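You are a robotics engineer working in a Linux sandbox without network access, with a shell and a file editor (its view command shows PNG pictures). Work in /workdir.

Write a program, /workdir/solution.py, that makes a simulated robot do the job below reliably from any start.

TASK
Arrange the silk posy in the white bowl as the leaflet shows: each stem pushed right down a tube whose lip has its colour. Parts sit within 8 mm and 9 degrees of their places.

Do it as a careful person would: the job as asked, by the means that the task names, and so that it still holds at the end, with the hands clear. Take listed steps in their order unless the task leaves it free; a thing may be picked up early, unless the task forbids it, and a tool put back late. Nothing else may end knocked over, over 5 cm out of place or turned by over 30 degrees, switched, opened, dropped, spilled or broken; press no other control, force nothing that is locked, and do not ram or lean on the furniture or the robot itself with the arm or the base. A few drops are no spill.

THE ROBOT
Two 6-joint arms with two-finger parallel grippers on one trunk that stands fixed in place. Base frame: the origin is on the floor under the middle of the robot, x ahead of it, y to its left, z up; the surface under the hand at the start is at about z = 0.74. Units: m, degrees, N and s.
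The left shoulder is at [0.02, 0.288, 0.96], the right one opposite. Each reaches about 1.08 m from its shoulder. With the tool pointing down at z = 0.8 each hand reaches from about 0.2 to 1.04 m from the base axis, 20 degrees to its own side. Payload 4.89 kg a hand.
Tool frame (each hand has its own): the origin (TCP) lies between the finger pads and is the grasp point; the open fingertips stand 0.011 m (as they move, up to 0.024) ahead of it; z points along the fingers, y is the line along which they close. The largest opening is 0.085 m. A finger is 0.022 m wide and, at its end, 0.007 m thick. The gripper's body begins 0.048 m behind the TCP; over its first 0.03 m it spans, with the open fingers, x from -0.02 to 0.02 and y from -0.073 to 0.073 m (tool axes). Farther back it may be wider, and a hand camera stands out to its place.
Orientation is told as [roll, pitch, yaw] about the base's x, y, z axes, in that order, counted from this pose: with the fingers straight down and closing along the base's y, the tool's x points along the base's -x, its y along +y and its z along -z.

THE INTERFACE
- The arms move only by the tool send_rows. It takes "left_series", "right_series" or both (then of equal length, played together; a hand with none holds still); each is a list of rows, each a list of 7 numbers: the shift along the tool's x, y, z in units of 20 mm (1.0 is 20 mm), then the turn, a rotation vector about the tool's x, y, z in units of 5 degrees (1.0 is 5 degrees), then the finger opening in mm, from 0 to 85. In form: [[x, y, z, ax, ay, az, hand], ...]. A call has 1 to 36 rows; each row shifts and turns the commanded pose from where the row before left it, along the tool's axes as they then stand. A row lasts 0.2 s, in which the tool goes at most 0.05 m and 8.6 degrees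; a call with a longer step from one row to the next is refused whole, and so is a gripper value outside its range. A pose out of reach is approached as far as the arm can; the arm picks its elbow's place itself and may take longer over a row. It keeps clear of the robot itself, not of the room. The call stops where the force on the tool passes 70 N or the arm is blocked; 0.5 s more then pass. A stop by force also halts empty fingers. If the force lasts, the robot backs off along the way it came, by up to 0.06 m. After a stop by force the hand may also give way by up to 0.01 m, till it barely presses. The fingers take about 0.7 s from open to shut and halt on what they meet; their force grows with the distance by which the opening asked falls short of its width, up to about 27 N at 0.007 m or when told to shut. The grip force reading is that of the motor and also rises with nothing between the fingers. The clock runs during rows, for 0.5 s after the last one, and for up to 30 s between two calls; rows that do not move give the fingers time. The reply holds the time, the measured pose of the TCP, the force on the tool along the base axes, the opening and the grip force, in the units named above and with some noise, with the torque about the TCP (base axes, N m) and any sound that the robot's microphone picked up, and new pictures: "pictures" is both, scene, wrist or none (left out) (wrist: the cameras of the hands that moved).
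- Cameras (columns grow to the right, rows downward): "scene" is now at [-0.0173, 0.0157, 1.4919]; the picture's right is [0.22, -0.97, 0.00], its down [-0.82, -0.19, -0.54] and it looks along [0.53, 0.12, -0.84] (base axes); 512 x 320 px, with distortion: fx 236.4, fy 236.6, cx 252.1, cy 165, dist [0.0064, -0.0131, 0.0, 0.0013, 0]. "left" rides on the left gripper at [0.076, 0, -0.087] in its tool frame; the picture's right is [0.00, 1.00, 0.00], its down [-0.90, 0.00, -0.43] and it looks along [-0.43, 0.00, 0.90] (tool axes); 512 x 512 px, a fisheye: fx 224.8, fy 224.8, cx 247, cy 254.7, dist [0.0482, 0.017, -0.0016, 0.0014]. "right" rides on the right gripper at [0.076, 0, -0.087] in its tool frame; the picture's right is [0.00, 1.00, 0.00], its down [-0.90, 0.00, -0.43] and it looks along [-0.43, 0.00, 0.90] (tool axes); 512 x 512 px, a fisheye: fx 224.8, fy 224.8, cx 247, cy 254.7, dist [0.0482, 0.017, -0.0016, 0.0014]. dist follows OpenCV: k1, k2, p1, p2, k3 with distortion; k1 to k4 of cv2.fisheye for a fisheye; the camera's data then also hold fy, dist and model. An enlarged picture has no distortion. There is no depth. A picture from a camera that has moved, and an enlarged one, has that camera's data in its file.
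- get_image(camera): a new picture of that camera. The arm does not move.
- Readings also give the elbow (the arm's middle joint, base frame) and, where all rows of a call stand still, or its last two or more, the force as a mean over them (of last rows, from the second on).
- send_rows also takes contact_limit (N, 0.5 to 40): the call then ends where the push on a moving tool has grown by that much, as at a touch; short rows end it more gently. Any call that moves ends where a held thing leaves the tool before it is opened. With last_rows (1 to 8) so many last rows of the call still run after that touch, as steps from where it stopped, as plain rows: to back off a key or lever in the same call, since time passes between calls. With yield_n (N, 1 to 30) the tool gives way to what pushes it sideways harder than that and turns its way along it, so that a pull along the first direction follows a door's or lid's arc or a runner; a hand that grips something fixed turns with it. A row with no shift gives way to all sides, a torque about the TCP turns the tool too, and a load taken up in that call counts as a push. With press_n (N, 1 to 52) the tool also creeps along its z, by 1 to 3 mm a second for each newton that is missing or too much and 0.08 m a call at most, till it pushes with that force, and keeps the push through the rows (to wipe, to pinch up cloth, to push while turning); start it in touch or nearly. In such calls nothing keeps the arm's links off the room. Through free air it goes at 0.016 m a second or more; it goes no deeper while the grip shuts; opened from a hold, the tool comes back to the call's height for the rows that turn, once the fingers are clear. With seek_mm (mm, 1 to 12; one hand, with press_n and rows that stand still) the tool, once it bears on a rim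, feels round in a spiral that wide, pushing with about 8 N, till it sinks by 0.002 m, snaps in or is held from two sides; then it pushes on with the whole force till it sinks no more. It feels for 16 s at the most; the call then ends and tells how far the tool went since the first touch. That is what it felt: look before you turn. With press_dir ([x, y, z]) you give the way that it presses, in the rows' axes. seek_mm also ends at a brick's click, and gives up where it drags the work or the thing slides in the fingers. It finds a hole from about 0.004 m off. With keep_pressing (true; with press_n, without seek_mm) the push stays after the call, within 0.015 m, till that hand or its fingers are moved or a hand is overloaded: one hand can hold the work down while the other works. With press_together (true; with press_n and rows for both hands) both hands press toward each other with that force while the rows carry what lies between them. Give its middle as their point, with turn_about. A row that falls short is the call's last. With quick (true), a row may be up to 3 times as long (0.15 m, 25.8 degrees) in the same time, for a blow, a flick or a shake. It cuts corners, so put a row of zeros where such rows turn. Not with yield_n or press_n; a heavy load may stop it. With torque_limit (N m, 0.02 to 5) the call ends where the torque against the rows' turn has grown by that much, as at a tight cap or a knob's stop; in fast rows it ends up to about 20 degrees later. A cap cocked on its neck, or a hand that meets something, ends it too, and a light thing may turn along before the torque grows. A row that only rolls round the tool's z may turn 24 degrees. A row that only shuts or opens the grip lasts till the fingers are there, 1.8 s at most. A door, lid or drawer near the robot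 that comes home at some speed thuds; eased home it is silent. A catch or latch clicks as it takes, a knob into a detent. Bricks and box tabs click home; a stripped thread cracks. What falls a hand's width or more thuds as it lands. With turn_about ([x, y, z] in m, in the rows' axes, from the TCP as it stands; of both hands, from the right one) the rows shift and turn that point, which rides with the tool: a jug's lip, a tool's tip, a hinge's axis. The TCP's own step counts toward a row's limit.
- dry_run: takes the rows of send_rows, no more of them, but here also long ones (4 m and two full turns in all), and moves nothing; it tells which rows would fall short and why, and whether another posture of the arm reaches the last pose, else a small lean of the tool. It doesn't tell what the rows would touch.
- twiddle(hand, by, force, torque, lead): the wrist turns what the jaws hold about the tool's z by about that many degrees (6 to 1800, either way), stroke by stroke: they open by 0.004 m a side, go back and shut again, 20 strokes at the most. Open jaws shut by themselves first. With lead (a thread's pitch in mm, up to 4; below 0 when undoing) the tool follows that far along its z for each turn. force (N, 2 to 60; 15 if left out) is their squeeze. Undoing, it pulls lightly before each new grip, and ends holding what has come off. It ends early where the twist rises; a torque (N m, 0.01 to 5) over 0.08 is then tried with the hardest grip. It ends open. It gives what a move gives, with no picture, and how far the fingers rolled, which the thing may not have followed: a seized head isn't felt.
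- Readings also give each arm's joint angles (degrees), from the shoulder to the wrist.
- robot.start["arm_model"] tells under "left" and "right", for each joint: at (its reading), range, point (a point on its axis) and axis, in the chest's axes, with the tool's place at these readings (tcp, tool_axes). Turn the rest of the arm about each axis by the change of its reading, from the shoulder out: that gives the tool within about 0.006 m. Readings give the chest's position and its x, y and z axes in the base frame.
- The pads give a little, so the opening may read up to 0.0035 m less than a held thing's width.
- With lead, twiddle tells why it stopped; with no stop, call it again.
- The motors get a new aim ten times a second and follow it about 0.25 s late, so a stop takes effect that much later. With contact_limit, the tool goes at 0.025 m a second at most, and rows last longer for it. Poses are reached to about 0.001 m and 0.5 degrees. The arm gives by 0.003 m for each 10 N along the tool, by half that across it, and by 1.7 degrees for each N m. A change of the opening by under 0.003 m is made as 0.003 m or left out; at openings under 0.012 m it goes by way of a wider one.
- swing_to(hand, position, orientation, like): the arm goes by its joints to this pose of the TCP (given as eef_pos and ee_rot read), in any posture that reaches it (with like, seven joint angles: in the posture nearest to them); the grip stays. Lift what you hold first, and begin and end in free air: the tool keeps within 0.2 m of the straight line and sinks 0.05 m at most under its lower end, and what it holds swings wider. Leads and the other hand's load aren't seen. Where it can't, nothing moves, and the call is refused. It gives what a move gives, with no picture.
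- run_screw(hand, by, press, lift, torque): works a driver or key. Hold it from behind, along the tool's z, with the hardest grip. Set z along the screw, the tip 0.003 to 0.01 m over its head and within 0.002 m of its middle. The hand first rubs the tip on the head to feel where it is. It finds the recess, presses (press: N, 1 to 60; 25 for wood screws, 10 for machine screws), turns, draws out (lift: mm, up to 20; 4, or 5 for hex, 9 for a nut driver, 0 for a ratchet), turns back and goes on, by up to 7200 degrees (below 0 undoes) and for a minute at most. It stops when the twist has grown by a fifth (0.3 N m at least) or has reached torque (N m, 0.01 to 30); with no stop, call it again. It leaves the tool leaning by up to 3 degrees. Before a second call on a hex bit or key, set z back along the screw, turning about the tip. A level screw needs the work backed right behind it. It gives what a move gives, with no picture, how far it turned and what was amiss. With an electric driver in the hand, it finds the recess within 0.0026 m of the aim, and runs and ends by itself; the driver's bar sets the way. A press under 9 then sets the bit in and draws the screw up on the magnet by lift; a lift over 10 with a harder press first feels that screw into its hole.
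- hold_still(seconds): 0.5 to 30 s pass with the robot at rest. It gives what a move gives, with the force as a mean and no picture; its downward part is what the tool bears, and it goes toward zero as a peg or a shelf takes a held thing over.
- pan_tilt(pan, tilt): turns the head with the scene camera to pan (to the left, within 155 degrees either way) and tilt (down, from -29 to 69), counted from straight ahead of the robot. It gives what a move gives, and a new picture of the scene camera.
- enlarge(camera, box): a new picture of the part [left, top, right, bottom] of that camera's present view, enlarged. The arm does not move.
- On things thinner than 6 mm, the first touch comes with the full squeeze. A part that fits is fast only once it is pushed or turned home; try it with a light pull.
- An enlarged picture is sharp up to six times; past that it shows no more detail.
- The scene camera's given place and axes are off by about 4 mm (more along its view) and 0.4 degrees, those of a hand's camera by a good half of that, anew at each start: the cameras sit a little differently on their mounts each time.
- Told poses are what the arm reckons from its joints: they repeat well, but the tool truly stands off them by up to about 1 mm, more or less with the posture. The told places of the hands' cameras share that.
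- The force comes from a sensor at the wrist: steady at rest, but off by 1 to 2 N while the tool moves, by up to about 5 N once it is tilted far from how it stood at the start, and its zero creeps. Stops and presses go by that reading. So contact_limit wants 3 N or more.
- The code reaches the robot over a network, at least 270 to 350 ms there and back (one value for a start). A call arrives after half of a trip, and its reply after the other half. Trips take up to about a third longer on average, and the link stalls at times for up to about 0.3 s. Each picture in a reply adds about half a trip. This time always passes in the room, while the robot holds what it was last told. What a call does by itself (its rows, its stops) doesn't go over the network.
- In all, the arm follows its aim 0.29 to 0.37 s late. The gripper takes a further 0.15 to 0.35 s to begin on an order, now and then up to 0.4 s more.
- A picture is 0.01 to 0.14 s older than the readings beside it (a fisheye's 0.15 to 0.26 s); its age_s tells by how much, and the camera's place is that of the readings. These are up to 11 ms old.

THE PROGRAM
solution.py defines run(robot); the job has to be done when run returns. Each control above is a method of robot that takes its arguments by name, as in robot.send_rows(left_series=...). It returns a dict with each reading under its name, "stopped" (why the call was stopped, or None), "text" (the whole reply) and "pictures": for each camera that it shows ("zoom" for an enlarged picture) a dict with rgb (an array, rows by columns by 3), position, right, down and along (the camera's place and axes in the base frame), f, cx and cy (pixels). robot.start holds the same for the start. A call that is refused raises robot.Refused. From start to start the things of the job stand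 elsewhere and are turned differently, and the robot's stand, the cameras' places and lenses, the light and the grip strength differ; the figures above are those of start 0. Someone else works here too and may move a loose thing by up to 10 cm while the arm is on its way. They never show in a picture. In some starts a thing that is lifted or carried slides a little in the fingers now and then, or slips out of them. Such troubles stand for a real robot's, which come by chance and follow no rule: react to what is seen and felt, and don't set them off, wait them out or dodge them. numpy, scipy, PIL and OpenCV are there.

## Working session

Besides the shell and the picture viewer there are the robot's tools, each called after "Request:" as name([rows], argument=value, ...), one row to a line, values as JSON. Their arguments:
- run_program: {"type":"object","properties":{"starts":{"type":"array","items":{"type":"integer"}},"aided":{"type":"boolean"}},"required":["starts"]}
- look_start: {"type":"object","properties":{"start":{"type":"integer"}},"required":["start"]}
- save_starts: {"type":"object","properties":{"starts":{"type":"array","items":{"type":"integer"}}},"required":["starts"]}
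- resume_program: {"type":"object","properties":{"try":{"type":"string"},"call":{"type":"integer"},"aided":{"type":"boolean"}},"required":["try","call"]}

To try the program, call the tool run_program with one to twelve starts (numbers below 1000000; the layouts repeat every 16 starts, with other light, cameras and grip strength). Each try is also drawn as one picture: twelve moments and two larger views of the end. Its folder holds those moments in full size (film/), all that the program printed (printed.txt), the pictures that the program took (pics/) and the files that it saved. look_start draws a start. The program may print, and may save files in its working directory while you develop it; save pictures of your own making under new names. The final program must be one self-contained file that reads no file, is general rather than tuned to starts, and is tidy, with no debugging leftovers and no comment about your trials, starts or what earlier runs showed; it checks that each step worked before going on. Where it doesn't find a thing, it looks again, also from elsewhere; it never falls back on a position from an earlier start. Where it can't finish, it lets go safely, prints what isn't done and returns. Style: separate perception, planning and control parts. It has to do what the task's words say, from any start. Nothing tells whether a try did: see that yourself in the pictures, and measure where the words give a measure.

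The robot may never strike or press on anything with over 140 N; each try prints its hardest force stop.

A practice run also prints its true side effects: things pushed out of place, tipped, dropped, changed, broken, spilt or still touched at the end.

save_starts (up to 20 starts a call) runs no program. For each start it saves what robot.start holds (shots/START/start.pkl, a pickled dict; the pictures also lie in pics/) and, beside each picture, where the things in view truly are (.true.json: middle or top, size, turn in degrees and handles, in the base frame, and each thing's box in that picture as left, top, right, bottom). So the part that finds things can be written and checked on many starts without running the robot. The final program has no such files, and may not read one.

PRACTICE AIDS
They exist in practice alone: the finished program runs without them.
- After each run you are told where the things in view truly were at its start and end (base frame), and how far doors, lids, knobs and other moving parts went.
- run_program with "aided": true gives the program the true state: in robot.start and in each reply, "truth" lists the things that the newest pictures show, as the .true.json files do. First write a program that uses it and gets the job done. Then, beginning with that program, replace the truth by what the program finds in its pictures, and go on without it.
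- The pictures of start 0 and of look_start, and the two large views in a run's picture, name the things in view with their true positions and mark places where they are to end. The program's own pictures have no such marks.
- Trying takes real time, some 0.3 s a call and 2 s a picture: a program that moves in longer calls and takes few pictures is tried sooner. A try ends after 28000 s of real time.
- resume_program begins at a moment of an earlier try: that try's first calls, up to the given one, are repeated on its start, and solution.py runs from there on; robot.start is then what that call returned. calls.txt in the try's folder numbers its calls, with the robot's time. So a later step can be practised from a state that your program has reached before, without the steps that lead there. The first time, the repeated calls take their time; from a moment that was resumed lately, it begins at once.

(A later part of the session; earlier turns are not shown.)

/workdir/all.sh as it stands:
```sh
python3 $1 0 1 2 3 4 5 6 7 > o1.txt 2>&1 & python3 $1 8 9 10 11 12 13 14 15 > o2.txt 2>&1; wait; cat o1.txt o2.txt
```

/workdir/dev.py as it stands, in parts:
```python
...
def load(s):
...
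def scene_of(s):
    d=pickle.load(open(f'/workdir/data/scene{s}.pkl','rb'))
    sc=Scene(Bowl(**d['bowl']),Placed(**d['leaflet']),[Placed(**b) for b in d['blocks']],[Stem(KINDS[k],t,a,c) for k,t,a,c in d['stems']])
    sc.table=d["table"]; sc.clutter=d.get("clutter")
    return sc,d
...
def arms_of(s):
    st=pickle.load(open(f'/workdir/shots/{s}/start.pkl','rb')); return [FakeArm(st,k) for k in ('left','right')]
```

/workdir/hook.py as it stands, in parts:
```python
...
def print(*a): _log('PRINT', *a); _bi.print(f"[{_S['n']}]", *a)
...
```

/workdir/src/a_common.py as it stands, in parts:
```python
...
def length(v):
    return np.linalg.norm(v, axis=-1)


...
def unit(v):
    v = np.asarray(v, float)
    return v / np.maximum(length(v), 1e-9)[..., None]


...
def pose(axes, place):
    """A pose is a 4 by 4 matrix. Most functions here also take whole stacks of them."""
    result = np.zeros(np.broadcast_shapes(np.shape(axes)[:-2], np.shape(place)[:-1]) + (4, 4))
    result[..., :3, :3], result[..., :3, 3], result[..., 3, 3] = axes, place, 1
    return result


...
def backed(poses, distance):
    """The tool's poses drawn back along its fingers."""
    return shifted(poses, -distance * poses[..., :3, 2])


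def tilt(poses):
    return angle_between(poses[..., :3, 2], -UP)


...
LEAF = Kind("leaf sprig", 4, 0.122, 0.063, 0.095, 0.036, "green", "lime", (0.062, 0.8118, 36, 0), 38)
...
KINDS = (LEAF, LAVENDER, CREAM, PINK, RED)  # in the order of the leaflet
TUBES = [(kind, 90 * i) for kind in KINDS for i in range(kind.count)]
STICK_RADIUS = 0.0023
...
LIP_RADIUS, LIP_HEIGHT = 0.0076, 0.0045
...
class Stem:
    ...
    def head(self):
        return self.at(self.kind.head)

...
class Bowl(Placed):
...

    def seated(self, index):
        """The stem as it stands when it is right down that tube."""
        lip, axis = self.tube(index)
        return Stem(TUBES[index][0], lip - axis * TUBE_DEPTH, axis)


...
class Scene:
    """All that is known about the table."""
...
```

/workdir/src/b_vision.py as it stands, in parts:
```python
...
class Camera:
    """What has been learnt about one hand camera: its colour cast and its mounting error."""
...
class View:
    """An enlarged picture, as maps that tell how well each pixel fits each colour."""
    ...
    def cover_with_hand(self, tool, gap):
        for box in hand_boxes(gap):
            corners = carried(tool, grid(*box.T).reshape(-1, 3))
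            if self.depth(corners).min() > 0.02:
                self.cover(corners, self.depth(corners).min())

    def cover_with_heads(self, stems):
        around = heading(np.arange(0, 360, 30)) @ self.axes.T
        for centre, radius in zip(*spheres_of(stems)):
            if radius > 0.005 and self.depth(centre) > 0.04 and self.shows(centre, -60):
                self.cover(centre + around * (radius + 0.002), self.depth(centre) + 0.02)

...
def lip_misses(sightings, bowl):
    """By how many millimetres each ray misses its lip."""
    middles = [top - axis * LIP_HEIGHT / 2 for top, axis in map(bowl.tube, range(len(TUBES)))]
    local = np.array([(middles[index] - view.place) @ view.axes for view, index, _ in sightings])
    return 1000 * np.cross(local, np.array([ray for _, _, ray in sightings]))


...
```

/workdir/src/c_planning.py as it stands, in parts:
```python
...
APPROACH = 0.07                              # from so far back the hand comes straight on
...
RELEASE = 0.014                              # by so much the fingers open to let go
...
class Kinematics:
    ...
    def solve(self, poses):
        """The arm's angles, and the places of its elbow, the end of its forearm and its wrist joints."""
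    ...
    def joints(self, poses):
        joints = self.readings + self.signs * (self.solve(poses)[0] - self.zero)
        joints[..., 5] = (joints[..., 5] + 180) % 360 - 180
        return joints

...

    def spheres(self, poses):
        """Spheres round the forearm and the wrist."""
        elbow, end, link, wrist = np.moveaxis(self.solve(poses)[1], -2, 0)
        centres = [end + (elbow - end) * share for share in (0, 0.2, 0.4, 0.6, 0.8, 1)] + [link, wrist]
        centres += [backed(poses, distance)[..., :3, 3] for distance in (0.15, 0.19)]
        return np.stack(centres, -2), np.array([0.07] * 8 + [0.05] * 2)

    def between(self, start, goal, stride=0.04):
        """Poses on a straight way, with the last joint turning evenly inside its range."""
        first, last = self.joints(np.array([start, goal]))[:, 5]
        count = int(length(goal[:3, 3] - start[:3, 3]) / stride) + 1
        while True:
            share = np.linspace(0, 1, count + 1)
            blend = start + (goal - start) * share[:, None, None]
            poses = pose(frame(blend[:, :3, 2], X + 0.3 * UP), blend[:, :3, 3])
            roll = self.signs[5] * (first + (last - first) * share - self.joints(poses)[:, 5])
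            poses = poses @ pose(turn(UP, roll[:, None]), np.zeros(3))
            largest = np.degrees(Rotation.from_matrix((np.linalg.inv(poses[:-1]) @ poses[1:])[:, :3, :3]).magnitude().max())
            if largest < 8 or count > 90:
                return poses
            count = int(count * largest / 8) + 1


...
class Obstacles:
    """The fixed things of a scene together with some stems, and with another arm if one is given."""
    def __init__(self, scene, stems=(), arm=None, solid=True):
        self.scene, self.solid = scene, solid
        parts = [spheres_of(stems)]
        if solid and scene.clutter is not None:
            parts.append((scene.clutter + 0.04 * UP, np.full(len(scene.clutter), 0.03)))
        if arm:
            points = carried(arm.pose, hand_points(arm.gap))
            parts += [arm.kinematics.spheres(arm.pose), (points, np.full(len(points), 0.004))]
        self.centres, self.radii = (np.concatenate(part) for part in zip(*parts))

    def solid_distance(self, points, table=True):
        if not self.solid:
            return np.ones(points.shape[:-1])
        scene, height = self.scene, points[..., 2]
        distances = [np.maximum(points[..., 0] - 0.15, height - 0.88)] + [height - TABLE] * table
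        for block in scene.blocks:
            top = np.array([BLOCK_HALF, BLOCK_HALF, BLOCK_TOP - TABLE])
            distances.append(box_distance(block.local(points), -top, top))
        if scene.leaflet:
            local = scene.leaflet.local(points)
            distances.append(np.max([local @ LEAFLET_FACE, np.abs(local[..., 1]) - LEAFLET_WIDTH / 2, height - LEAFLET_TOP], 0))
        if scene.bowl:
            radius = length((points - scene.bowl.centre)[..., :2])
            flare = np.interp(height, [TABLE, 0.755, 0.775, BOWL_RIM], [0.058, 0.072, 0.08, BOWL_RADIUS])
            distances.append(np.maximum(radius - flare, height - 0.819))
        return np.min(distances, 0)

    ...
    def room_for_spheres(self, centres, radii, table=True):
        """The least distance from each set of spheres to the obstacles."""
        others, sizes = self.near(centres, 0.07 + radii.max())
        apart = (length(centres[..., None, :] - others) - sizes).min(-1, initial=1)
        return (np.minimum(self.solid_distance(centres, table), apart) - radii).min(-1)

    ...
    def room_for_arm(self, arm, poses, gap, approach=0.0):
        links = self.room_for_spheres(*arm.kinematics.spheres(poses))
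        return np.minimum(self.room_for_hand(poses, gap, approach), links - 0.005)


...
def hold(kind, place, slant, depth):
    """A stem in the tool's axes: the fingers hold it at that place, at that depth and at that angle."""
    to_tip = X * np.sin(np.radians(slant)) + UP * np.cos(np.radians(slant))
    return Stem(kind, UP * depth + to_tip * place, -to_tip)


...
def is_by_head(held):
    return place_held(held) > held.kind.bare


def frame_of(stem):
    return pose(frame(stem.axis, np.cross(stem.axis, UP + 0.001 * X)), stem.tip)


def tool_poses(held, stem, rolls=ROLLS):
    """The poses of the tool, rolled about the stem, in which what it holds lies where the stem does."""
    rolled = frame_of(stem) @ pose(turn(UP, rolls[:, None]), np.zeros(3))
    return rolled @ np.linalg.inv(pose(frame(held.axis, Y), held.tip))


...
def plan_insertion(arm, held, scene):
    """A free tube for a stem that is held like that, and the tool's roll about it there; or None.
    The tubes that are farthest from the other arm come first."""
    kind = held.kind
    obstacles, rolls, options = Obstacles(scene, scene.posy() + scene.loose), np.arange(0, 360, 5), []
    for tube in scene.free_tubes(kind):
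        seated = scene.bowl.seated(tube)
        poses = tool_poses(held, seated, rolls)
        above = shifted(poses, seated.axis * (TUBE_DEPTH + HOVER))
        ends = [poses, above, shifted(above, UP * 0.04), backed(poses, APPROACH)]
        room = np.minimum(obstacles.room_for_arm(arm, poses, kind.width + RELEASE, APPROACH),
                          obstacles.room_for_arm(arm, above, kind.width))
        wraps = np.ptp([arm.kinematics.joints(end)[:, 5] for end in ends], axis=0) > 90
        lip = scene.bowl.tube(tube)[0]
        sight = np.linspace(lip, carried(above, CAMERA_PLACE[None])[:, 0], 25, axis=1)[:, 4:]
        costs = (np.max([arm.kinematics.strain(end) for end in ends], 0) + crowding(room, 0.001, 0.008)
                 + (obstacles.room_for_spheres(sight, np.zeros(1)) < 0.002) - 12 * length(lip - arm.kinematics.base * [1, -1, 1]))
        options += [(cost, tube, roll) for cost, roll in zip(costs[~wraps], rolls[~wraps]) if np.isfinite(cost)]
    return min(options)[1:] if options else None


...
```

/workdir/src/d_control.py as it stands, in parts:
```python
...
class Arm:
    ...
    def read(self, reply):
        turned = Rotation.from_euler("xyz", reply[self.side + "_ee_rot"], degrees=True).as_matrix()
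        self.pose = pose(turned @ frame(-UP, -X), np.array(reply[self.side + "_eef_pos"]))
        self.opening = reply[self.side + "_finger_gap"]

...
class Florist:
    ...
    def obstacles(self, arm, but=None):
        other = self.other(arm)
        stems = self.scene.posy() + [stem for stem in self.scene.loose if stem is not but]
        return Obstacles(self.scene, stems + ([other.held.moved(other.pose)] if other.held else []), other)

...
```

Request:
run_program(starts=[4,5], aided=true)

```text
start 4: the program ran to its end; ended at 270 s after 702 calls; force stops 0; side effects: none; picture: runs/011_start4/film.png
truly, at the start (base frame, m): posy bowl middle [0.596, 0.117, 0.779], turned -132.0 degrees; leaf sprig middle [0.376, 0.441, 0.75], turned -11.0 degrees; leaf sprig middle [0.517, -0.327, 0.75], turned 73.0 degrees; leaf sprig middle [0.382, 0.332, 0.75], turned -13.0 degrees; leaf sprig middle [0.381, 0.071, 0.75], turned 77.0 degrees; lavender stem middle [0.441, 0.344, 0.808], turned -90.0 degrees; lavender stem middle [0.442, -0.245, 0.808], turned 0.0 degrees; lavender stem middle [0.513, 0.494, 0.808], turned 90.0 degrees; lavender stem middle [0.512, -0.097, 0.808], turned 180.0 degrees; cream rose middle [0.398, 0.173, 0.751], turned 82.0 degrees; cream rose middle [0.423, -0.012, 0.751], turned 2.0 degrees; cream rose middle [0.629, 0.301, 0.752], turned 88.0 degrees; cream rose middle [0.392, -0.285, 0.752], turned -178.0 degrees; pink rose middle [0.624, 0.542, 0.751], turned 33.0 degrees; pink rose middle [0.372, -0.103, 0.752], turned 1.0 degrees; pink rose middle [0.532, 0.592, 0.752], turned -128.0 degrees
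truly, at the end (base frame, m): posy bowl middle [0.596, 0.117, 0.779], turned -132.0 degrees; leaf sprig middle [0.376, 0.441, 0.75], turned -11.0 degrees; leaf sprig middle [0.517, -0.327, 0.75], turned 73.0 degrees; leaf sprig middle [0.382, 0.332, 0.75], turned -13.0 degrees; leaf sprig middle [0.381, 0.071, 0.75], turned 77.0 degrees; lavender stem middle [0.441, 0.344, 0.808], turned -90.0 degrees; lavender stem middle [0.442, -0.245, 0.808], turned 0.0 degrees; lavender stem middle [0.513, 0.494, 0.808], turned 90.0 degrees; lavender stem middle [0.512, -0.097, 0.808], turned 180.0 degrees; cream rose middle [0.398, 0.173, 0.751], turned 82.0 degrees; cream rose middle [0.423, -0.012, 0.751], turned 2.0 degrees; cream rose middle [0.629, 0.301, 0.752], turned 88.0 degrees; cream rose middle [0.392, -0.285, 0.752], turned -178.0 degrees; pink rose middle [0.624, 0.542, 0.751], turned 33.0 degrees; pink rose middle [0.372, -0.103, 0.752], turned 1.0 degrees; pink rose middle [0.532, 0.592, 0.752], turned -128.0 degrees

start 5: the program ran to its end; ended at 240 s after 702 calls; force stops 0; side effects: none; picture: runs/011_start5/film.png
truly, at the start (base frame, m): posy bowl middle [0.553, 0.174, 0.779], turned -90.0 degrees; leaf sprig middle [0.417, 0.241, 0.75], turned -21.0 degrees; leaf sprig middle [0.387, -0.023, 0.748], turned 81.0 degrees; leaf sprig middle [0.509, 0.323, 0.75], turned 71.0 degrees; leaf sprig middle [0.65, 0.028, 0.75], turned -9.0 degrees; lavender stem middle [0.441, 0.394, 0.808], turned -90.0 degrees; lavender stem middle [0.442, -0.195, 0.808], turned 0.0 degrees; lavender stem middle [0.513, 0.544, 0.808], turned 90.0 degrees; lavender stem middle [0.512, -0.047, 0.808], turned 180.0 degrees; cream rose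 middle [0.627, 0.337, 0.751], turned 9.0 degrees; cream rose middle [0.703, 0.01, 0.751], turned 2.0 degrees; cream rose middle [0.665, 0.458, 0.751], turned -35.0 degrees; cream rose middle [0.384, -0.182, 0.752], turned -16.0 degrees; pink rose middle [0.42, 0.339, 0.752], turned -144.0 degrees; pink rose middle [0.454, 0.042, 0.751], turned -92.0 degrees; pink rose middle [0.53, 0.667, 0.751], turned 142.0 degrees
truly, at the end (base frame, m): posy bowl middle [0.553, 0.174, 0.779], turned -90.0 degrees; leaf sprig middle [0.417, 0.241, 0.75], turned -21.0 degrees; leaf sprig middle [0.387, -0.023, 0.748], turned 81.0 degrees; leaf sprig middle [0.509, 0.323, 0.75], turned 71.0 degrees; leaf sprig middle [0.65, 0.028, 0.75], turned -9.0 degrees; lavender stem middle [0.441, 0.394, 0.808], turned -90.0 degrees; lavender stem middle [0.442, -0.195, 0.808], turned 0.0 degrees; lavender stem middle [0.513, 0.544, 0.808], turned 90.0 degrees; lavender stem middle [0.512, -0.047, 0.808], turned 180.0 degrees; cream rose middle [0.627, 0.337, 0.751], turned 9.0 degrees; cream rose middle [0.703, 0.01, 0.751], turned 2.0 degrees; cream rose middle [0.665, 0.458, 0.751], turned -35.0 degrees; cream rose middle [0.384, -0.182, 0.752], turned -16.0 degrees; pink rose middle [0.42, 0.339, 0.752], turned -144.0 degrees; pink rose middle [0.454, 0.042, 0.751], turned -92.0 degrees; pink rose middle [0.53, 0.667, 0.751], turned 142.0 degrees
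```

```bash
cd /workdir && cat > t11.py <<'EOF'
from dev import *
import re,collections
from scipy.spatial.transform import Slerp
def segs(k,P):
    ang,pl=k.solve(P); elbow,end,link,wrist=pl; side=unit(link-end); b=k.base   # side = inward
    return dict(shoulder=(b,b+side*.138),upper=(b+side*.138,elbow+side*.138),elbow=(elbow+side*.138,elbow),fore=(elbow,end),w1=(end,link),w2=(link,wrist),w3=(wrist,backed(P,.13)[:3,3]),hand=(backed(P,.13)[:3,3],backed(P,.03)[:3,3]))
def sd(a,b):
    t=np.linspace(0,1,25); return length(np.linspace(*a,25)[:,None]-np.linspace(*b,25)).min()
C=collections.Counter(); B=collections.defaultdict(list); OK=collections.defaultdict(list)
for s in (4,5):
    A={a.side:a for a in arms_of(s)}
    for side,pa,p0,pb,text in pickle.load(open(f'runs/011_start{s}/dry.pkl','rb')):
        a=A[side]; b=A['left' if side=='right' else 'right']
        why=re.findall(r'row (\d): (.*?); short by ([\d.]+) m',text); C[tuple((w[0],w[1][:40]) for w in why)]+=1
        def pairs(P):
            sa,sb=segs(a.kinematics,pa),segs(b.kinematics,P); return {tuple(sorted((i,j))):sd(sa[i],sb[j]) for i in sa for j in sb} if 0 else {(i,j):sd(sa[i],sb[j]) for i in sa for j in sb}
        if not why:
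            for k,v in pairs(pb).items(): OK[tuple(sorted(k))].append(v)
        elif len(why)==1 and why[0][0]=='2' and 'other arm' in why[0][1]:
            d=float(why[0][2]); t=max(0,1-d/length(pb[:3,3]-p0[:3,3])); P=pose(Slerp([0,1],Rotation.from_matrix([p0[:3,:3],pb[:3,:3]]))(t).as_matrix(),p0[:3,3]+t*(pb-p0)[:3,3])
            pr=pairs(P); RR=dict(shoulder=.06,upper=.055,elbow=.06,fore=.042,w1=.04,w2=.04,w3=.04,hand=.05); k=min(pr,key=lambda k:pr[k]-RR[k[0]]-RR[k[1]]); B[tuple(sorted(k))].append(pr[k])
print(C.most_common(12))
for k in sorted(OK):
    if B[k] or min(OK[k])<.2: print(k,'ok min',(np.sort(OK[k])[:3]*1000).round(),'hit n',len(B[k]),(np.percentile(B[k],[10,50,90,100])*1000).round() if B[k] else '')
EOF
export OMP_NUM_THREADS=1; python3 t11.py
```

```text
[((), 696), ((('2', 'the arm would meet the other arm'),), 682), ((('2', 'the arm would meet the other arm'), ('1', 'the arm would meet the other arm')), 10), ((('2', "the arm would meet the robot's body"),), 8), ((('1', 'the arm would meet the other arm'),), 2), ((('1', "the arm would meet the robot's body"),), 1), ((('1', 'the arm would meet the other arm'), ('2', 'the arm would meet the other arm')), 1)]
('elbow', 'hand') ok min [229. 231. 248.] hit n 1 [182. 182. 182. 182.]
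('elbow', 'w1') ok min [150. 165. 166.] hit n 0 
('elbow', 'w2') ok min [150. 161. 165.] hit n 3 [116. 118. 125. 127.]
('elbow', 'w3') ok min [165. 174. 177.] hit n 0 
('fore', 'fore') ok min [178. 185. 188.] hit n 0 
('fore', 'hand') ok min [140. 140. 142.] hit n 1 [129. 129. 129. 129.]
('fore', 'w1') ok min [106. 107. 110.] hit n 4 [107. 113. 120. 122.]
('fore', 'w2') ok min [106. 106. 107.] hit n 2 [90. 90. 91. 91.]
('fore', 'w3') ok min [105. 107. 118.] hit n 0 
('hand', 'hand') ok min [1. 3. 3.] hit n 237 [ 32.  80. 107. 138.]
('hand', 'shoulder') ok min [121. 131. 137.] hit n 51 [131. 150. 164. 178.]
('hand', 'upper') ok min [120. 121. 123.] hit n 23 [117. 142. 154. 157.]
('hand', 'w1') ok min [ 97. 100. 103.] hit n 14 [ 89.  99. 117. 119.]
('hand', 'w2') ok min [77. 87. 91.] hit n 85 [ 90. 105. 130. 139.]
('hand', 'w3') ok min [27. 29. 42.] hit n 41 [ 83.  94. 113. 137.]
('shoulder', 'w1') ok min [142. 145. 147.] hit n 0 
('shoulder', 'w2') ok min [142. 142. 146.] hit n 0 
('shoulder', 'w3') ok min [146. 147. 149.] hit n 0 
('upper', 'w1') ok min [108. 108. 109.] hit n 13 [ 91. 109. 125. 143.]
('upper', 'w2') ok min [103. 107. 108.] hit n 61 [ 94. 117. 149. 163.]
('upper', 'w3') ok min [112. 118. 121.] hit n 1 [112. 112. 112. 112.]
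('w1', 'w1') ok min [106. 107. 124.] hit n 1 [106. 106. 106. 106.]
('w1', 'w2') ok min [83. 86. 87.] hit n 41 [ 86.  96. 111. 119.]
('w1', 'w3') ok min [83. 85. 86.] hit n 13 [ 81.  87. 100. 101.]
('w2', 'w2') ok min [81. 83. 85.] hit n 37 [ 81.  87. 101. 106.]
('w2', 'w3') ok min [80. 81. 83.] hit n 53 [ 78.  85.  94. 100.]
('w3', 'w3') ok min [32. 53. 57.] hit n 0 
```

```bash
cd /workdir && cat > ev.py <<'EOF'
from dev import *
import json
def events(run): return pickle.load(open(f'/workdir/runs/{run}/events.pkl','rb'))
def picture(run,n):
    d=json.load(open(f'/workdir/runs/{run}/pics/{n:03d}_zoom.json')); d['rgb']=cv2.imread(f'/workdir/runs/{run}/pics/{n:03d}_zoom.png')[...,::-1].copy(); return d
def st_(x): return x and Stem(KINDS[x[0]],x[1],x[2],x[3])
def view_of(run,e):
    a=e['state']['arms'][e['side']=='right']; p=picture(run,e['n']); v=View(p,Camera(**a['cam'])); v.rgb=p['rgb']; v.n=e['n']; v.side=e['side']
    for b in e['state']['arms']: v.cover_with_hand(b['pose'],b['opening'])
    if e['state']['filled']: v.cover_with_heads([Bowl(**e['state']['bowl']).seated(i) for i in e['state']['filled']])
    return v
def sheet(ims,cols,out,size=None):
    ims=[cv2.resize(i,(size,size),interpolation=cv2.INTER_AREA) if size else i for i in ims]
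    while len(ims)%cols: ims.append(ims[0]*0)
    cv2.imwrite(out,np.vstack([np.hstack(ims[i:i+cols]) for i in range(0,len(ims),cols)]))
def gam(im,g=.7): return (255*(im/255.)**g).astype(np.uint8)
EOF
cat > q.py <<'EOF'
from ev import *
run='009_start4'; E=events(run); L={e['n']:e for e in E if e['tag']=='look'}
print(sorted(L)[:40])
ims=[]
for n in (60,61,69,70,74,80,150,151):
    if n in L:
        v=view_of(run,L[n]); im=gam(v.rgb[...,::-1]).copy(); cv2.putText(im,f'{n} {v.side}',(5,20),0,.6,(0,255,255)); ims.append(im)
sheet(ims,4,'/tmp/m.png',400)
EOF
python3 q.py
```

```text
[28, 30, 32, 34, 37, 39, 41, 43, 46, 48, 50, 60, 61, 69, 70, 74, 80, 83, 85, 87, 128, 130, 132, 141, 142, 150, 151, 155, 161, 164, 166, 168, 200, 202, 204, 213, 214, 222, 223, 227]Traceback (most recent call last):
  File "/workdir/q.py", line 7, in <module>
    v=view_of(run,L[n]); im=gam(v.rgb[...,::-1]).copy(); cv2.putText(im,f'{n} {v.side}',(5,20),0,.6,(0,255,255)); ims.append(im)
  File "/workdir/ev.py", line 8, in view_of
    a=e['state']['arms'][e['side']=='right']; p=picture(run,e['n']); v=View(p,Camera(**a['cam'])); v.rgb=p['rgb']; v.n=e['n']; v.side=e['side']
                                                ~~~~~~~^^^^^^^^^^^^
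  File "/workdir/ev.py", line 5, in picture
    d=json.load(open(f'/workdir/runs/{run}/pics/{n:03d}_zoom.json')); d['rgb']=cv2.imread(f'/workdir/runs/{run}/pics/{n:03d}_zoom.png')[...,::-1].copy(); return d
                ~~~~^^^^^^^^^^^^^^^^^^^^^^^^^^^^^^^^^^^^^^^^^^^^^^^
FileNotFoundError: [Errno 2] No such file or directory: '/workdir/runs/009_start4/pics/060_zoom.json'
```

View /tmp/m.png

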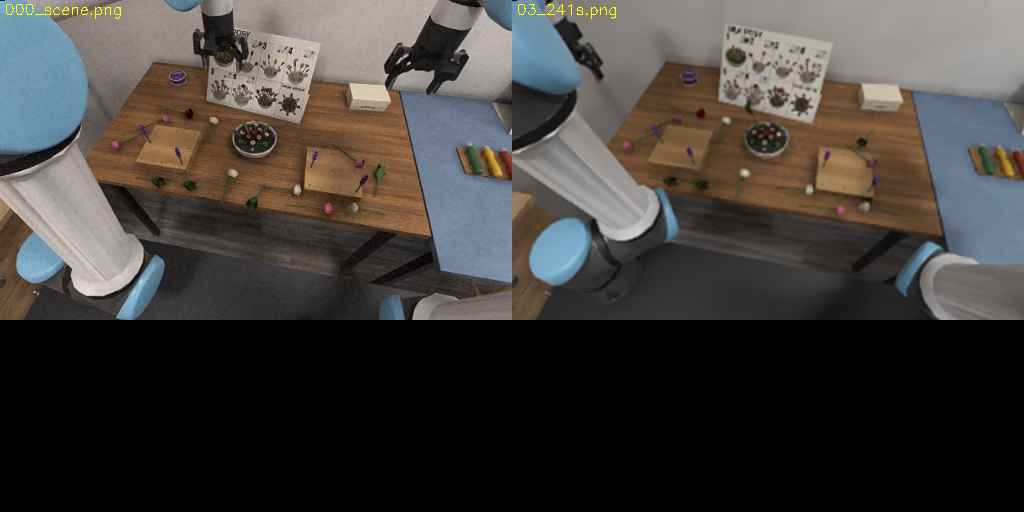

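```bash
cd /workdir && ls runs/009_start4/pics/*.png | xargs -n1 basename | tr '\n' ' '; ls runs/009_start5/pics/*.png | wc -l; du -sh runs; df -h /workdir | tail -1
```

```text
000_left.png 000_right.png 000_scene.png 004_zoom.png 006_zoom.png 009_zoom.png 011_zoom.png 014_zoom.png 016_zoom.png 020_zoom.png 023_zoom.png 025_zoom.png 028_zoom.png 030_zoom.png 033_zoom.png 035_zoom.png 038_zoom.png 041_zoom.png 043_zoom.png 047_zoom.png 050_zoom.png 053_zoom.png 055_zoom.png 059_zoom.png 062_zoom.png 064_zoom.png 078_zoom.png 079_zoom.png 089_zoom.png 090_zoom.png 095_zoom.png 1007_zoom.png 1009_zoom.png 1011_zoom.png 1013_zoom.png 1015_zoom.png 1017_zoom.png 1020_zoom.png 1022_zoom.png 1024_zoom.png 1026_zoom.png 1028_zoom.png 102_zoom.png 1030_zoom.png 1033_zoom.png 1035_zoom.png 1037_zoom.png 1046_zoom.png 1047_zoom.png 1055_zoom.png 1056_zoom.png 1063_zoom.png 106_zoom.png 1072_zoom.png 1073_zoom.png 1079_zoom.png 1088_zoom.png 1089_zoom.png 108_zoom.png 1095_zoom.png 1101_zoom.png 1103_zoom.png 1105_zoom.png 1107_zoom.png 110_zoom.png 1117_zoom.png 1118_zoom.png 1126_zoom.png 1127_zoom.png 1133_zoom.png 1139_zoom.png 1142_zoom.png 1144_zoom.png 1146_zoom.png 1155_zoom.png 1156_zoom.png 1165_zoom.png 1166_zoom.png 1172_zoom.png 1178_zoom.png 1181_zoom.png 1183_zoom.png 1185_zoom.png 1200_zoom.png 1202_zoom.png 1204_zoom.png 1206_zoom.png 1208_zoom.png 1210_zoom.png 1213_zoom.png 1215_zoom.png 1217_zoom.png 1219_zoom.png 1221_zoom.png 1223_zoom.png 1227_zoom.png 1229_zoom.png 1231_zoom.png 130_zoom.png 133_zoom.png 135_zoom.png 137_zoom.png 139_zoom.png 142_zoom.png 145_zoom.png 147_zoom.png 149_zoom.png 152_zoom.png 154_zoom.png 156_zoom.png 159_zoom.png 161_zoom.png 163_zoom.png 174_zoom.png 175_zoom.png 184_zoom.png 185_zoom.png 189_zoom.png 196_zoom.png 199_zoom.png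 202_zoom.png 204_zoom.png 211_zoom.png 213_zoom.png 215_zoom.png 217_zoom.png 219_zoom.png 221_zoom.png 224_zoom.png 227_zoom.png 229_zoom.png 231_zoom.png 233_zoom.png 235_zoom.png 239_zoom.png 241_zoom.png 243_zoom.png 253_zoom.png 254_zoom.png 263_zoom.png 264_zoom.png 268_zoom.png 276_zoom.png 277_zoom.png 281_zoom.png 287_zoom.png 290_zoom.png 292_zoom.png 294_zoom.png 298_zoom.png 300_zoom.png 302_zoom.png 304_zoom.png 306_zoom.png 309_zoom.png 312_zoom.png 314_zoom.png 316_zoom.png 318_zoom.png 320_zoom.png 322_zoom.png 327_zoom.png 329_zoom.png 331_zoom.png 333_zoom.png 335_zoom.png 337_zoom.png 340_zoom.png 342_zoom.png 345_zoom.png 347_zoom.png 349_zoom.png 351_zoom.png 355_zoom.png 357_zoom.png 359_zoom.png 362_zoom.png 364_zoom.png 366_zoom.png 369_zoom.png 371_zoom.png 373_zoom.png 375_zoom.png 377_zoom.png 379_zoom.png 384_zoom.png 386_zoom.png 388_zoom.png 390_zoom.png 392_zoom.png 394_zoom.png 397_zoom.png 399_zoom.png 401_zoom.png 403_zoom.png 406_zoom.png 408_zoom.png 411_zoom.png 413_zoom.png 415_zoom.png 433_zoom.png 435_zoom.png 437_zoom.png 447_zoom.png 448_zoom.png 456_zoom.png 457_zoom.png 462_zoom.png 469_zoom.png 470_zoom.png 474_zoom.png 481_zoom.png 485_zoom.png 487_zoom.png 489_zoom.png 499_zoom.png 502_zoom.png 504_zoom.png 506_zoom.png 508_zoom.png 510_zoom.png 513_zoom.png 515_zoom.png 517_zoom.png 519_zoom.png 521_zoom.png 523_zoom.png 526_zoom.png 528_zoom.png 531_zoom.png 540_zoom.png 541_zoom.png 547_zoom.png 554_zoom.png 557_zoom.png 559_zoom.png 561_zoom.png 570_zoom.png 571_zoom.png 576_zoom.png 583_zoom.png 585_zoom.png 587_zoom.png 589_zoom.png 599_zoom.png 600_zoom.png 607_zoom.png 614_zoom.png 615_zoom.png 619_zoom.png 626_zoom.png 628_zoom.png 632_zoom.png 645_zoom.png 647_zoom.png 649_zoom.png 651_zoom.png 653_zoom.png 655_zoom.png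 658_zoom.png 661_zoom.png 663_zoom.png 665_zoom.png 667_zoom.png 669_zoom.png 673_zoom.png 675_zoom.png 677_zoom.png 686_zoom.png 687_zoom.png 696_zoom.png 697_zoom.png 703_zoom.png 710_zoom.png 711_zoom.png 715_zoom.png 723_zoom.png 724_zoom.png 728_zoom.png 734_zoom.png 738_zoom.png 740_zoom.png 742_zoom.png 751_zoom.png 752_zoom.png 761_zoom.png 762_zoom.png 768_zoom.png 777_zoom.png 778_zoom.png 784_zoom.png 790_zoom.png 793_zoom.png 795_zoom.png 797_zoom.png 806_zoom.png 807_zoom.png 815_zoom.png 816_zoom.png 822_zoom.png 828_zoom.png 830_zoom.png 833_zoom.png 835_zoom.png 844_zoom.png 845_zoom.png 853_zoom.png 854_zoom.png 860_zoom.png 866_zoom.png 868_zoom.png 870_zoom.png 872_zoom.png 883_zoom.png 884_zoom.png 892_zoom.png 893_zoom.png 899_zoom.png 905_zoom.png 907_zoom.png 909_zoom.png 911_zoom.png 921_zoom.png 922_zoom.png 930_zoom.png 931_zoom.png 937_zoom.png 943_zoom.png 946_zoom.png 948_zoom.png 950_zoom.png 960_zoom.png 961_zoom.png 969_zoom.png 970_zoom.png 976_zoom.png 982_zoom.png 984_zoom.png 986_zoom.png 988_zoom.png 224
475M	runs
/dev/vda        252G  2.2G   79G   3% /
```

```bash
cd /workdir && python3 - <<'EOF'
s=open('ev.py').read()
s=s.replace("def picture(run,n):\n","""@cache
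def picmap(run):
    import os
    calls=[int(l.split()[0]) for l in open(f'/workdir/runs/{run}/calls.txt') if 'enlarge' in l]
    pics=sorted(int(f.split('_')[0]) for f in os.listdir(f'/workdir/runs/{run}/pics') if f.endswith('zoom.png'))
    assert len(calls)==len(pics),(len(calls),len(pics))
    return dict(zip(calls,pics))
def picture(run,n):
    n=picmap(run)[n]
""")
open('ev.py','w').write(s)
EOF
python3 q.py
```

```text
[28, 30, 32, 34, 37, 39, 41, 43, 46, 48, 50, 60, 61, 69, 70, 74, 80, 83, 85, 87, 128, 130, 132, 141, 142, 150, 151, 155, 161, 164, 166, 168, 200, 202, 204, 213, 214, 222, 223, 227]
```

View /tmp/m.png

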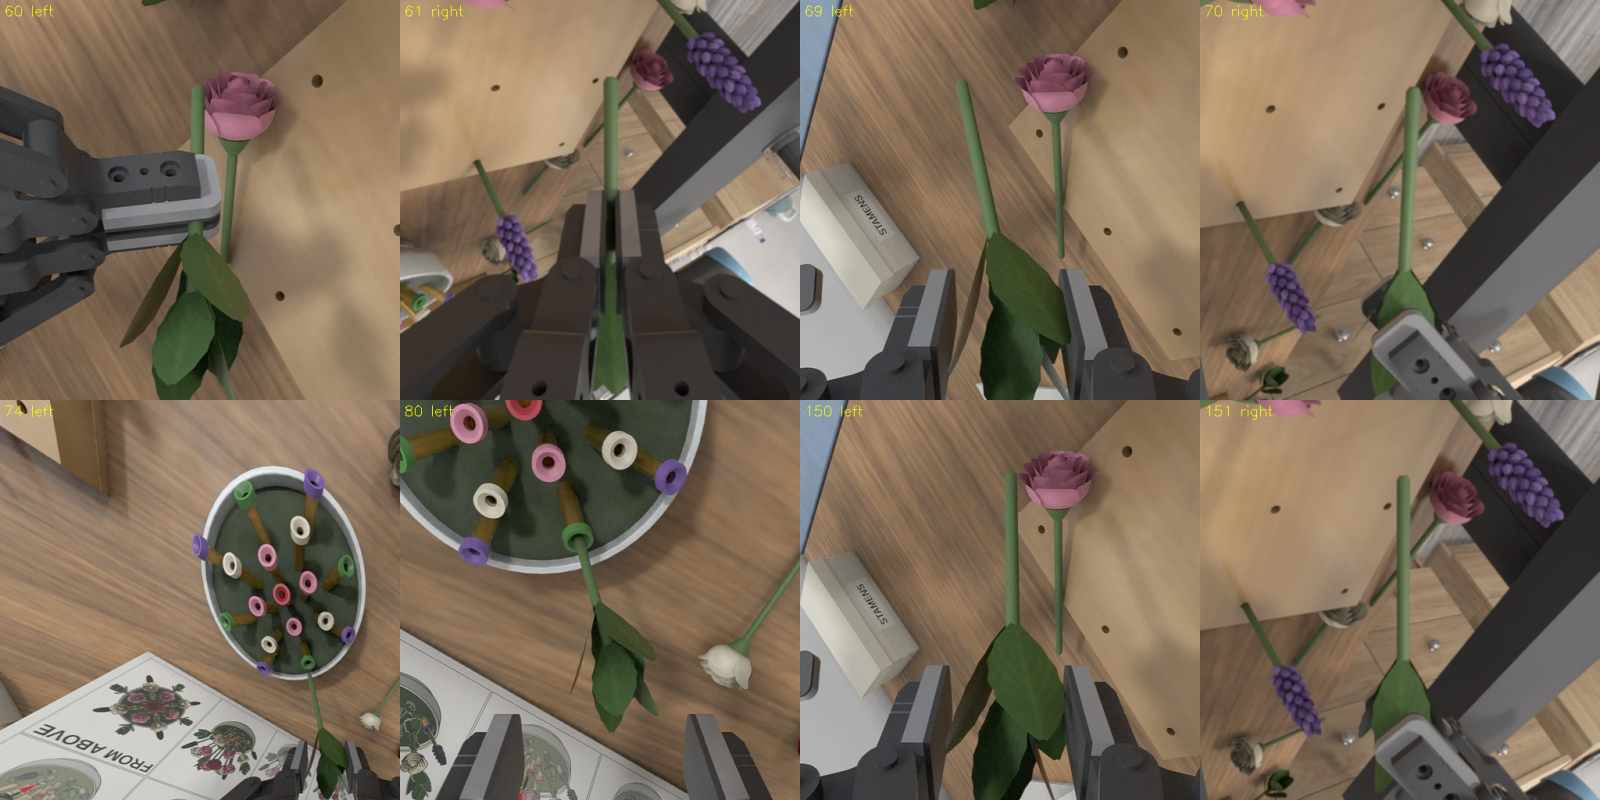

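```bash
cd /workdir && python3 - <<'EOF'
s=open('src/c_planning.py').read()
old=s[s.index("    def spheres(self, poses):"):s.index("    def between(self")]
new='''    def spheres(self, poses):
        """Spheres round the links, from the shoulder to the hand."""
        elbow, end, link, wrist = np.moveaxis(self.solve(poses)[1], -2, 0)
        centres = [self.base + (elbow - self.base) * share + link - end for share in np.linspace(0, 1, 6)]
        centres += [elbow + (end - elbow) * share for share in np.linspace(0, 1, 6)] + [link, wrist]
        centres += [backed(poses, distance)[..., :3, 3] for distance in (0.19, 0.15)]
        return np.stack(centres, -2), np.array([0.1] + [0.075] * 6 + [0.06] * 7 + [0.05] * 2)

'''
s=s.replace(old,new)
s=s.replace("""        links = self.room_for_spheres(*arm.kinematics.spheres(poses))
""","""        centres, radii = arm.kinematics.spheres(poses)
        links = self.room_for_spheres(centres[..., 2:, :], radii[2:])
""")
open('src/c_planning.py','w').write(s)
EOF
cat > t12.py <<'EOF'
from dev import *
import re
from scipy.spatial.transform import Slerp
hit=[];ok=[]
for s in (4,5):
    A={a.side:a for a in arms_of(s)}
    for side,pa,p0,pb,text in pickle.load(open(f'runs/011_start{s}/dry.pkl','rb')):
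        a=A[side]; b=A['left' if side=='right' else 'right']; a.pose=pa
        why=re.findall(r'row (\d): (.*?); short by ([\d.]+) m',text)
        if any(w[0]=='1' for w in why): continue
        P=b.kinematics.between(p0,pb,.03); r=Obstacles(Scene(),(),a,solid=False).room_for_arm(b,P,.085).min()
        if why and 'body' in why[0][1]: print('body',b.side,pb[:3,3].round(2),pb[:3,2].round(2),why[0][2],b.kinematics.joints(pb).round(),round(r,3)); continue
        (hit if why else ok).append(r)
print('hit',(np.sort(hit)[-12:]*1000).round()); print('ok',(np.percentile(ok,[1,5,10,25,50])*1000).round())
EOF
cat > t13.py <<'EOF'
from dev import *
for s in map(int,sys.argv[1:]):
    sc,d=scene_of(s); A=arms_of(s); out=f'{s} bowl {sc.bowl.x:.2f} {sc.bowl.y:.2f} '
    for a in A:
        for sl in (58,70,82):
            r=''
            for t in range(4):
                sc.filled=set(range(4))-{t}; h=hold(LEAF,.05,sl,.02)
                import dev; object.__setattr__(LEAF,'width',.036)
                p=plan_insertion(a,h,sc)
                r+= ' --' if p is None else ' %2d'%tilt(tool_poses(h,sc.bowl.seated(t),np.array([p[1]])))[0]
            out+=f'| {a.side[0]}{sl}{r} '
    print(out, 'leaves y',[round(x.head[1],2) for x in sc.loose if x.kind is LEAF])
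EOF
export OMP_NUM_THREADS=1; python3 t12.py; bash all.sh t13.py | sed 's/np.float64//g'
```

```text
body left [ 0.16 -0.28  0.81] [ 0.03 -0.26 -0.97] 0.017 [ 70.  38.  97. 149.  86. -23.] -0.013
body left [0.21 0.18 0.93] [-0.48 -0.56 -0.67] 0.167 [  -8.  -23.  143.   81.   60. -145.] 0.062
body left [ 0.15 -0.01  1.06] [ 0.72  0.35 -0.59] 0.03 [ 85.   6. 105.  85. 139.  73.] 0.012
body left [ 0.23 -0.11  0.68] [ 0.39  0.16 -0.91] 0.144 [ 69.  45. 111. 155. 115.  53.] 0.026
body right [ 0.28 -0.08  0.72] [ 0.72  0.13 -0.69] 0.259 [ 56.  57. 146. 239. 122. -42.] -0.016
body right [ 0.15 -0.27  0.86] [-0.29  0.05 -0.95] 0.096 [  2. -44. 156.  95.  87. -15.] 0.029
body left [0.19 0.38 1.01] [-0.3   0.07 -0.95] 0.008 [-26. -52. 136.  70. 101.  50.] 0.022
body left [ 0.19 -0.31  0.79] [ 0.07  0.01 -1.  ] 0.042 [ 71.  46.  78. 126.  94. 107.] -0.019
hit [-19. -19. -18. -18. -17. -15. -12. -11. -11.  -8.  -6.  28.]
ok [-52. -40. -29. -18.   1.]
0 bowl 0.50 0.17 | l58 56 56 56 56 | l70 68 -- 68 68 | l82 -- -- -- -- | r58 56 53 79 56 | r70 -- -- -- -- | r82 -- -- -- --  leaves y [(0.25), (0.59), (-0.28), (-0.23)]
1 bowl 0.52 0.15 | l58 56 56 56 56 | l70 68 -- 73 -- | l82 -- -- -- -- | r58 56 53 69 56 | r70 68 -- -- 68 | r82 -- -- -- --  leaves y [(0.29), (0.47), (-0.3), (0.1)]
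2 bowl 0.55 0.17 | l58 56 56 56 56 | l70 68 68 76 -- | l82 -- -- -- -- | r58 56 53 -- 56 | r70 68 -- -- 68 | r82 -- -- -- --  leaves y [(-0.34), (0.63), (0.23), (-0.09)]
3 bowl 0.58 0.11 | l58 56 56 56 53 | l70 -- 68 68 -- | l82 -- -- -- -- | r58 56 56 56 -- | r70 68 -- 68 -- | r82 -- -- -- --  leaves y [(-0.17), (0.3), (0.28), (0.43)]
4 bowl 0.60 0.12 | l58 56 -- 56 56 | l70 82 -- 68 68 | l82 -- -- -- -- | r58 53 53 56 56 | r70 -- 68 -- -- | r82 -- -- -- --  leaves y [(0.41), (0.3), (0.08), (-0.34)]
5 bowl 0.55 0.17 | l58 56 56 56 56 | l70 68 82 76 68 | l82 -- -- -- -- | r58 56 53 -- 56 | r70 68 -- -- 68 | r82 -- -- -- --  leaves y [(0.21), (-0.01), (-0.01), (0.31)]
6 bowl 0.54 0.13 | l58 56 56 56 53 | l70 68 68 68 -- | l82 -- -- -- -- | r58 56 53 53 53 | r70 -- -- 79 -- | r82 -- -- -- --  leaves y [(-0.35), (0.57), (0.53), (-0.04)]
7 bowl 0.57 0.15 | l58 56 56 56 53 | l70 68 68 68 -- | l82 -- -- -- -- | r58 56 53 56 56 | r70 -- -- -- -- | r82 -- -- -- --  leaves y [(0.27), (-0.35), (-0.24), (0.59)]
8 bowl 0.57 0.07 | l58 56 56 56 56 | l70 -- -- 68 -- | l82 -- -- -- -- | r58 53 56 56 56 | r70 -- -- -- 68 | r82 -- -- -- --  leaves y [(-0.28), (-0.37), (0.26), (0.33)]
9 bowl 0.57 0.15 | l58 56 56 58 56 | l70 68 -- -- -- | l82 -- -- -- -- | r58 56 53 53 56 | r70 68 -- -- 68 | r82 -- -- -- --  leaves y [(0.63), (-0.33), (0.35), (-0.09)]
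10 bowl 0.57 0.14 | l58 56 56 56 56 | l70 68 68 -- -- | l82 -- -- -- -- | r58 56 53 53 56 | r70 68 -- -- -- | r82 -- -- -- --  leaves y [(-0.33), (0.47), (-0.02), (0.3)]
11 bowl 0.50 0.17 | l58 56 56 56 56 | l70 68 -- 76 -- | l82 -- -- -- -- | r58 56 53 -- 56 | r70 -- -- -- -- | r82 -- -- -- --  leaves y [(-0.28), (0.03), (0.58), (0.29)]
12 bowl 0.55 0.08 | l58 56 56 56 -- | l70 68 68 -- -- | l82 -- -- -- -- | r58 56 53 56 56 | r70 -- -- -- 85 | r82 -- -- -- --  leaves y [(0.1), (-0.09), (0.38), (0.36)]
13 bowl 0.59 0.11 | l58 56 53 56 56 | l70 68 -- -- -- | l82 -- -- -- -- | r58 56 56 -- 56 | r70 68 -- -- 68 | r82 -- -- -- --  leaves y [(0.56), (0.07), (-0.1), (0.39)]
14 bowl 0.56 0.10 | l58 56 56 56 56 | l70 68 -- 68 -- | l82 -- -- -- -- | r58 56 53 53 56 | r70 68 -- -- -- | r82 -- -- -- --  leaves y [(0.49), (0.31), (-0.05), (-0.15)]
15 bowl 0.58 0.22 | l58 56 56 56 56 | l70 68 82 -- -- | l82 -- -- -- -- | r58 56 53 -- -- | r70 68 -- -- -- | r82 -- -- -- --  leaves y [(0.14), (0.71), (0.03), (0.35)]
```

```bash
cd /workdir && python3 - <<'EOF'
s=open('src/c_planning.py').read()
s=s.replace("height - 0.819))","height - 0.808))")
s=s.replace("""        if solid and scene.clutter is not None:
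""","""        if solid and scene.bowl:
            parts.append((scene.bowl.lips(), np.full(len(TUBES), 0.008)))
        if solid and scene.clutter is not None:
""")
s=s.replace("""def frame_of(stem):""","""def width_held(held):
    return held.kind.width if is_by_head(held) else 2 * STICK_RADIUS


def frame_of(stem):""")
s=s.replace("""        room = np.minimum(obstacles.room_for_arm(arm, poses, kind.width + RELEASE, APPROACH),
                          obstacles.room_for_arm(arm, above, kind.width))""","""        room = np.minimum(obstacles.room_for_arm(arm, poses, width_held(held) + RELEASE, APPROACH),
                          obstacles.room_for_arm(arm, above, width_held(held)))""")
open('src/c_planning.py','w').write(s)
s=open('src/a_common.py').read()
s=s.replace("""    def seated(self, index):""","""    def lips(self):
        return np.array([top - axis * LIP_HEIGHT / 2 for top, axis in map(self.tube, range(len(TUBES)))])

    def seated(self, index):""")
open('src/a_common.py','w').write(s)
s=open('src/b_vision.py').read()
s=s.replace("""    middles = [top - axis * LIP_HEIGHT / 2 for top, axis in map(bowl.tube, range(len(TUBES)))]
""","""    middles = bowl.lips()
""")
open('src/b_vision.py','w').write(s)
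EOF
sed -i 's/; object.__setattr__(LEAF,.width.,.036)//' t13.py; export OMP_NUM_THREADS=1;  bash all.sh t13.py | sed 's/np.float64//g'
```

```text
0 bowl 0.50 0.17 | l58 22 22 23 22 | l70 34 34 34 34 | l82 -- -- -- -- | r58 22 22 22 22 | r70 34 34 34 34 | r82 -- -- -- --  leaves y [(0.25), (0.59), (-0.28), (-0.23)]
1 bowl 0.52 0.15 | l58 22 22 24 22 | l70 34 34 34 34 | l82 -- -- -- -- | r58 22 22 22 22 | r70 34 34 34 34 | r82 -- -- -- --  leaves y [(0.29), (0.47), (-0.3), (0.1)]
2 bowl 0.55 0.17 | l58 22 22 26 22 | l70 34 34 -- 34 | l82 -- -- -- -- | r58 22 22 22 22 | r70 34 34 34 34 | r82 -- -- -- --  leaves y [(-0.34), (0.63), (0.23), (-0.09)]
3 bowl 0.58 0.11 | l58 22 22 22 22 | l70 34 34 34 34 | l82 -- -- -- -- | r58 22 22 30 22 | r70 34 34 37 34 | r82 -- -- -- --  leaves y [(-0.17), (0.3), (0.28), (0.43)]
4 bowl 0.60 0.12 | l58 22 22 22 22 | l70 34 34 34 34 | l82 -- -- -- -- | r58 22 22 22 30 | r70 34 34 34 34 | r82 -- -- -- --  leaves y [(0.41), (0.3), (0.08), (-0.34)]
5 bowl 0.55 0.17 | l58 22 22 26 22 | l70 34 34 -- 34 | l82 -- -- -- -- | r58 22 22 22 22 | r70 34 34 34 34 | r82 -- -- -- --  leaves y [(0.21), (-0.01), (-0.01), (0.31)]
6 bowl 0.54 0.13 | l58 22 22 22 22 | l70 34 34 34 34 | l82 -- -- -- -- | r58 22 22 22 22 | r70 34 34 34 34 | r82 -- -- -- --  leaves y [(-0.35), (0.57), (0.53), (-0.04)]
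7 bowl 0.57 0.15 | l58 22 22 22 22 | l70 34 34 34 34 | l82 -- -- -- -- | r58 22 22 22 22 | r70 34 34 34 34 | r82 -- -- -- --  leaves y [(0.27), (-0.35), (-0.24), (0.59)]
8 bowl 0.57 0.07 | l58 22 22 28 22 | l70 34 34 34 34 | l82 -- -- -- -- | r58 22 22 22 24 | r70 34 34 34 34 | r82 -- -- -- --  leaves y [(-0.28), (-0.37), (0.26), (0.33)]
9 bowl 0.57 0.15 | l58 22 22 30 22 | l70 34 34 -- 34 | l82 -- -- -- -- | r58 22 22 22 22 | r70 34 34 34 34 | r82 -- -- -- --  leaves y [(0.63), (-0.33), (0.35), (-0.09)]
10 bowl 0.57 0.14 | l58 22 22 24 22 | l70 34 34 34 34 | l82 -- -- -- -- | r58 22 22 22 22 | r70 34 34 34 34 | r82 -- -- -- --  leaves y [(-0.33), (0.47), (-0.02), (0.3)]
11 bowl 0.50 0.17 | l58 22 22 23 22 | l70 34 34 34 34 | l82 -- -- -- -- | r58 22 22 22 22 | r70 34 34 34 34 | r82 -- -- -- --  leaves y [(-0.28), (0.03), (0.58), (0.29)]
12 bowl 0.55 0.08 | l58 22 22 23 22 | l70 34 34 34 34 | l82 -- -- -- -- | r58 22 22 22 22 | r70 34 34 34 34 | r82 -- -- -- --  leaves y [(0.1), (-0.09), (0.38), (0.36)]
13 bowl 0.59 0.11 | l58 22 22 30 22 | l70 34 34 -- 34 | l82 -- -- -- -- | r58 22 22 22 22 | r70 34 34 34 34 | r82 -- -- -- --  leaves y [(0.56), (0.07), (-0.1), (0.39)]
14 bowl 0.56 0.10 | l58 22 22 24 22 | l70 34 34 34 34 | l82 -- -- -- -- | r58 22 22 22 22 | r70 34 34 34 34 | r82 -- -- -- --  leaves y [(0.49), (0.31), (-0.05), (-0.15)]
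15 bowl 0.58 0.22 | l58 22 22 28 22 | l70 34 34 -- 34 | l82 -- -- -- -- | r58 22 22 22 22 | r70 34 34 34 34 | r82 -- -- -- --  leaves y [(0.14), (0.71), (0.03), (0.35)]
```

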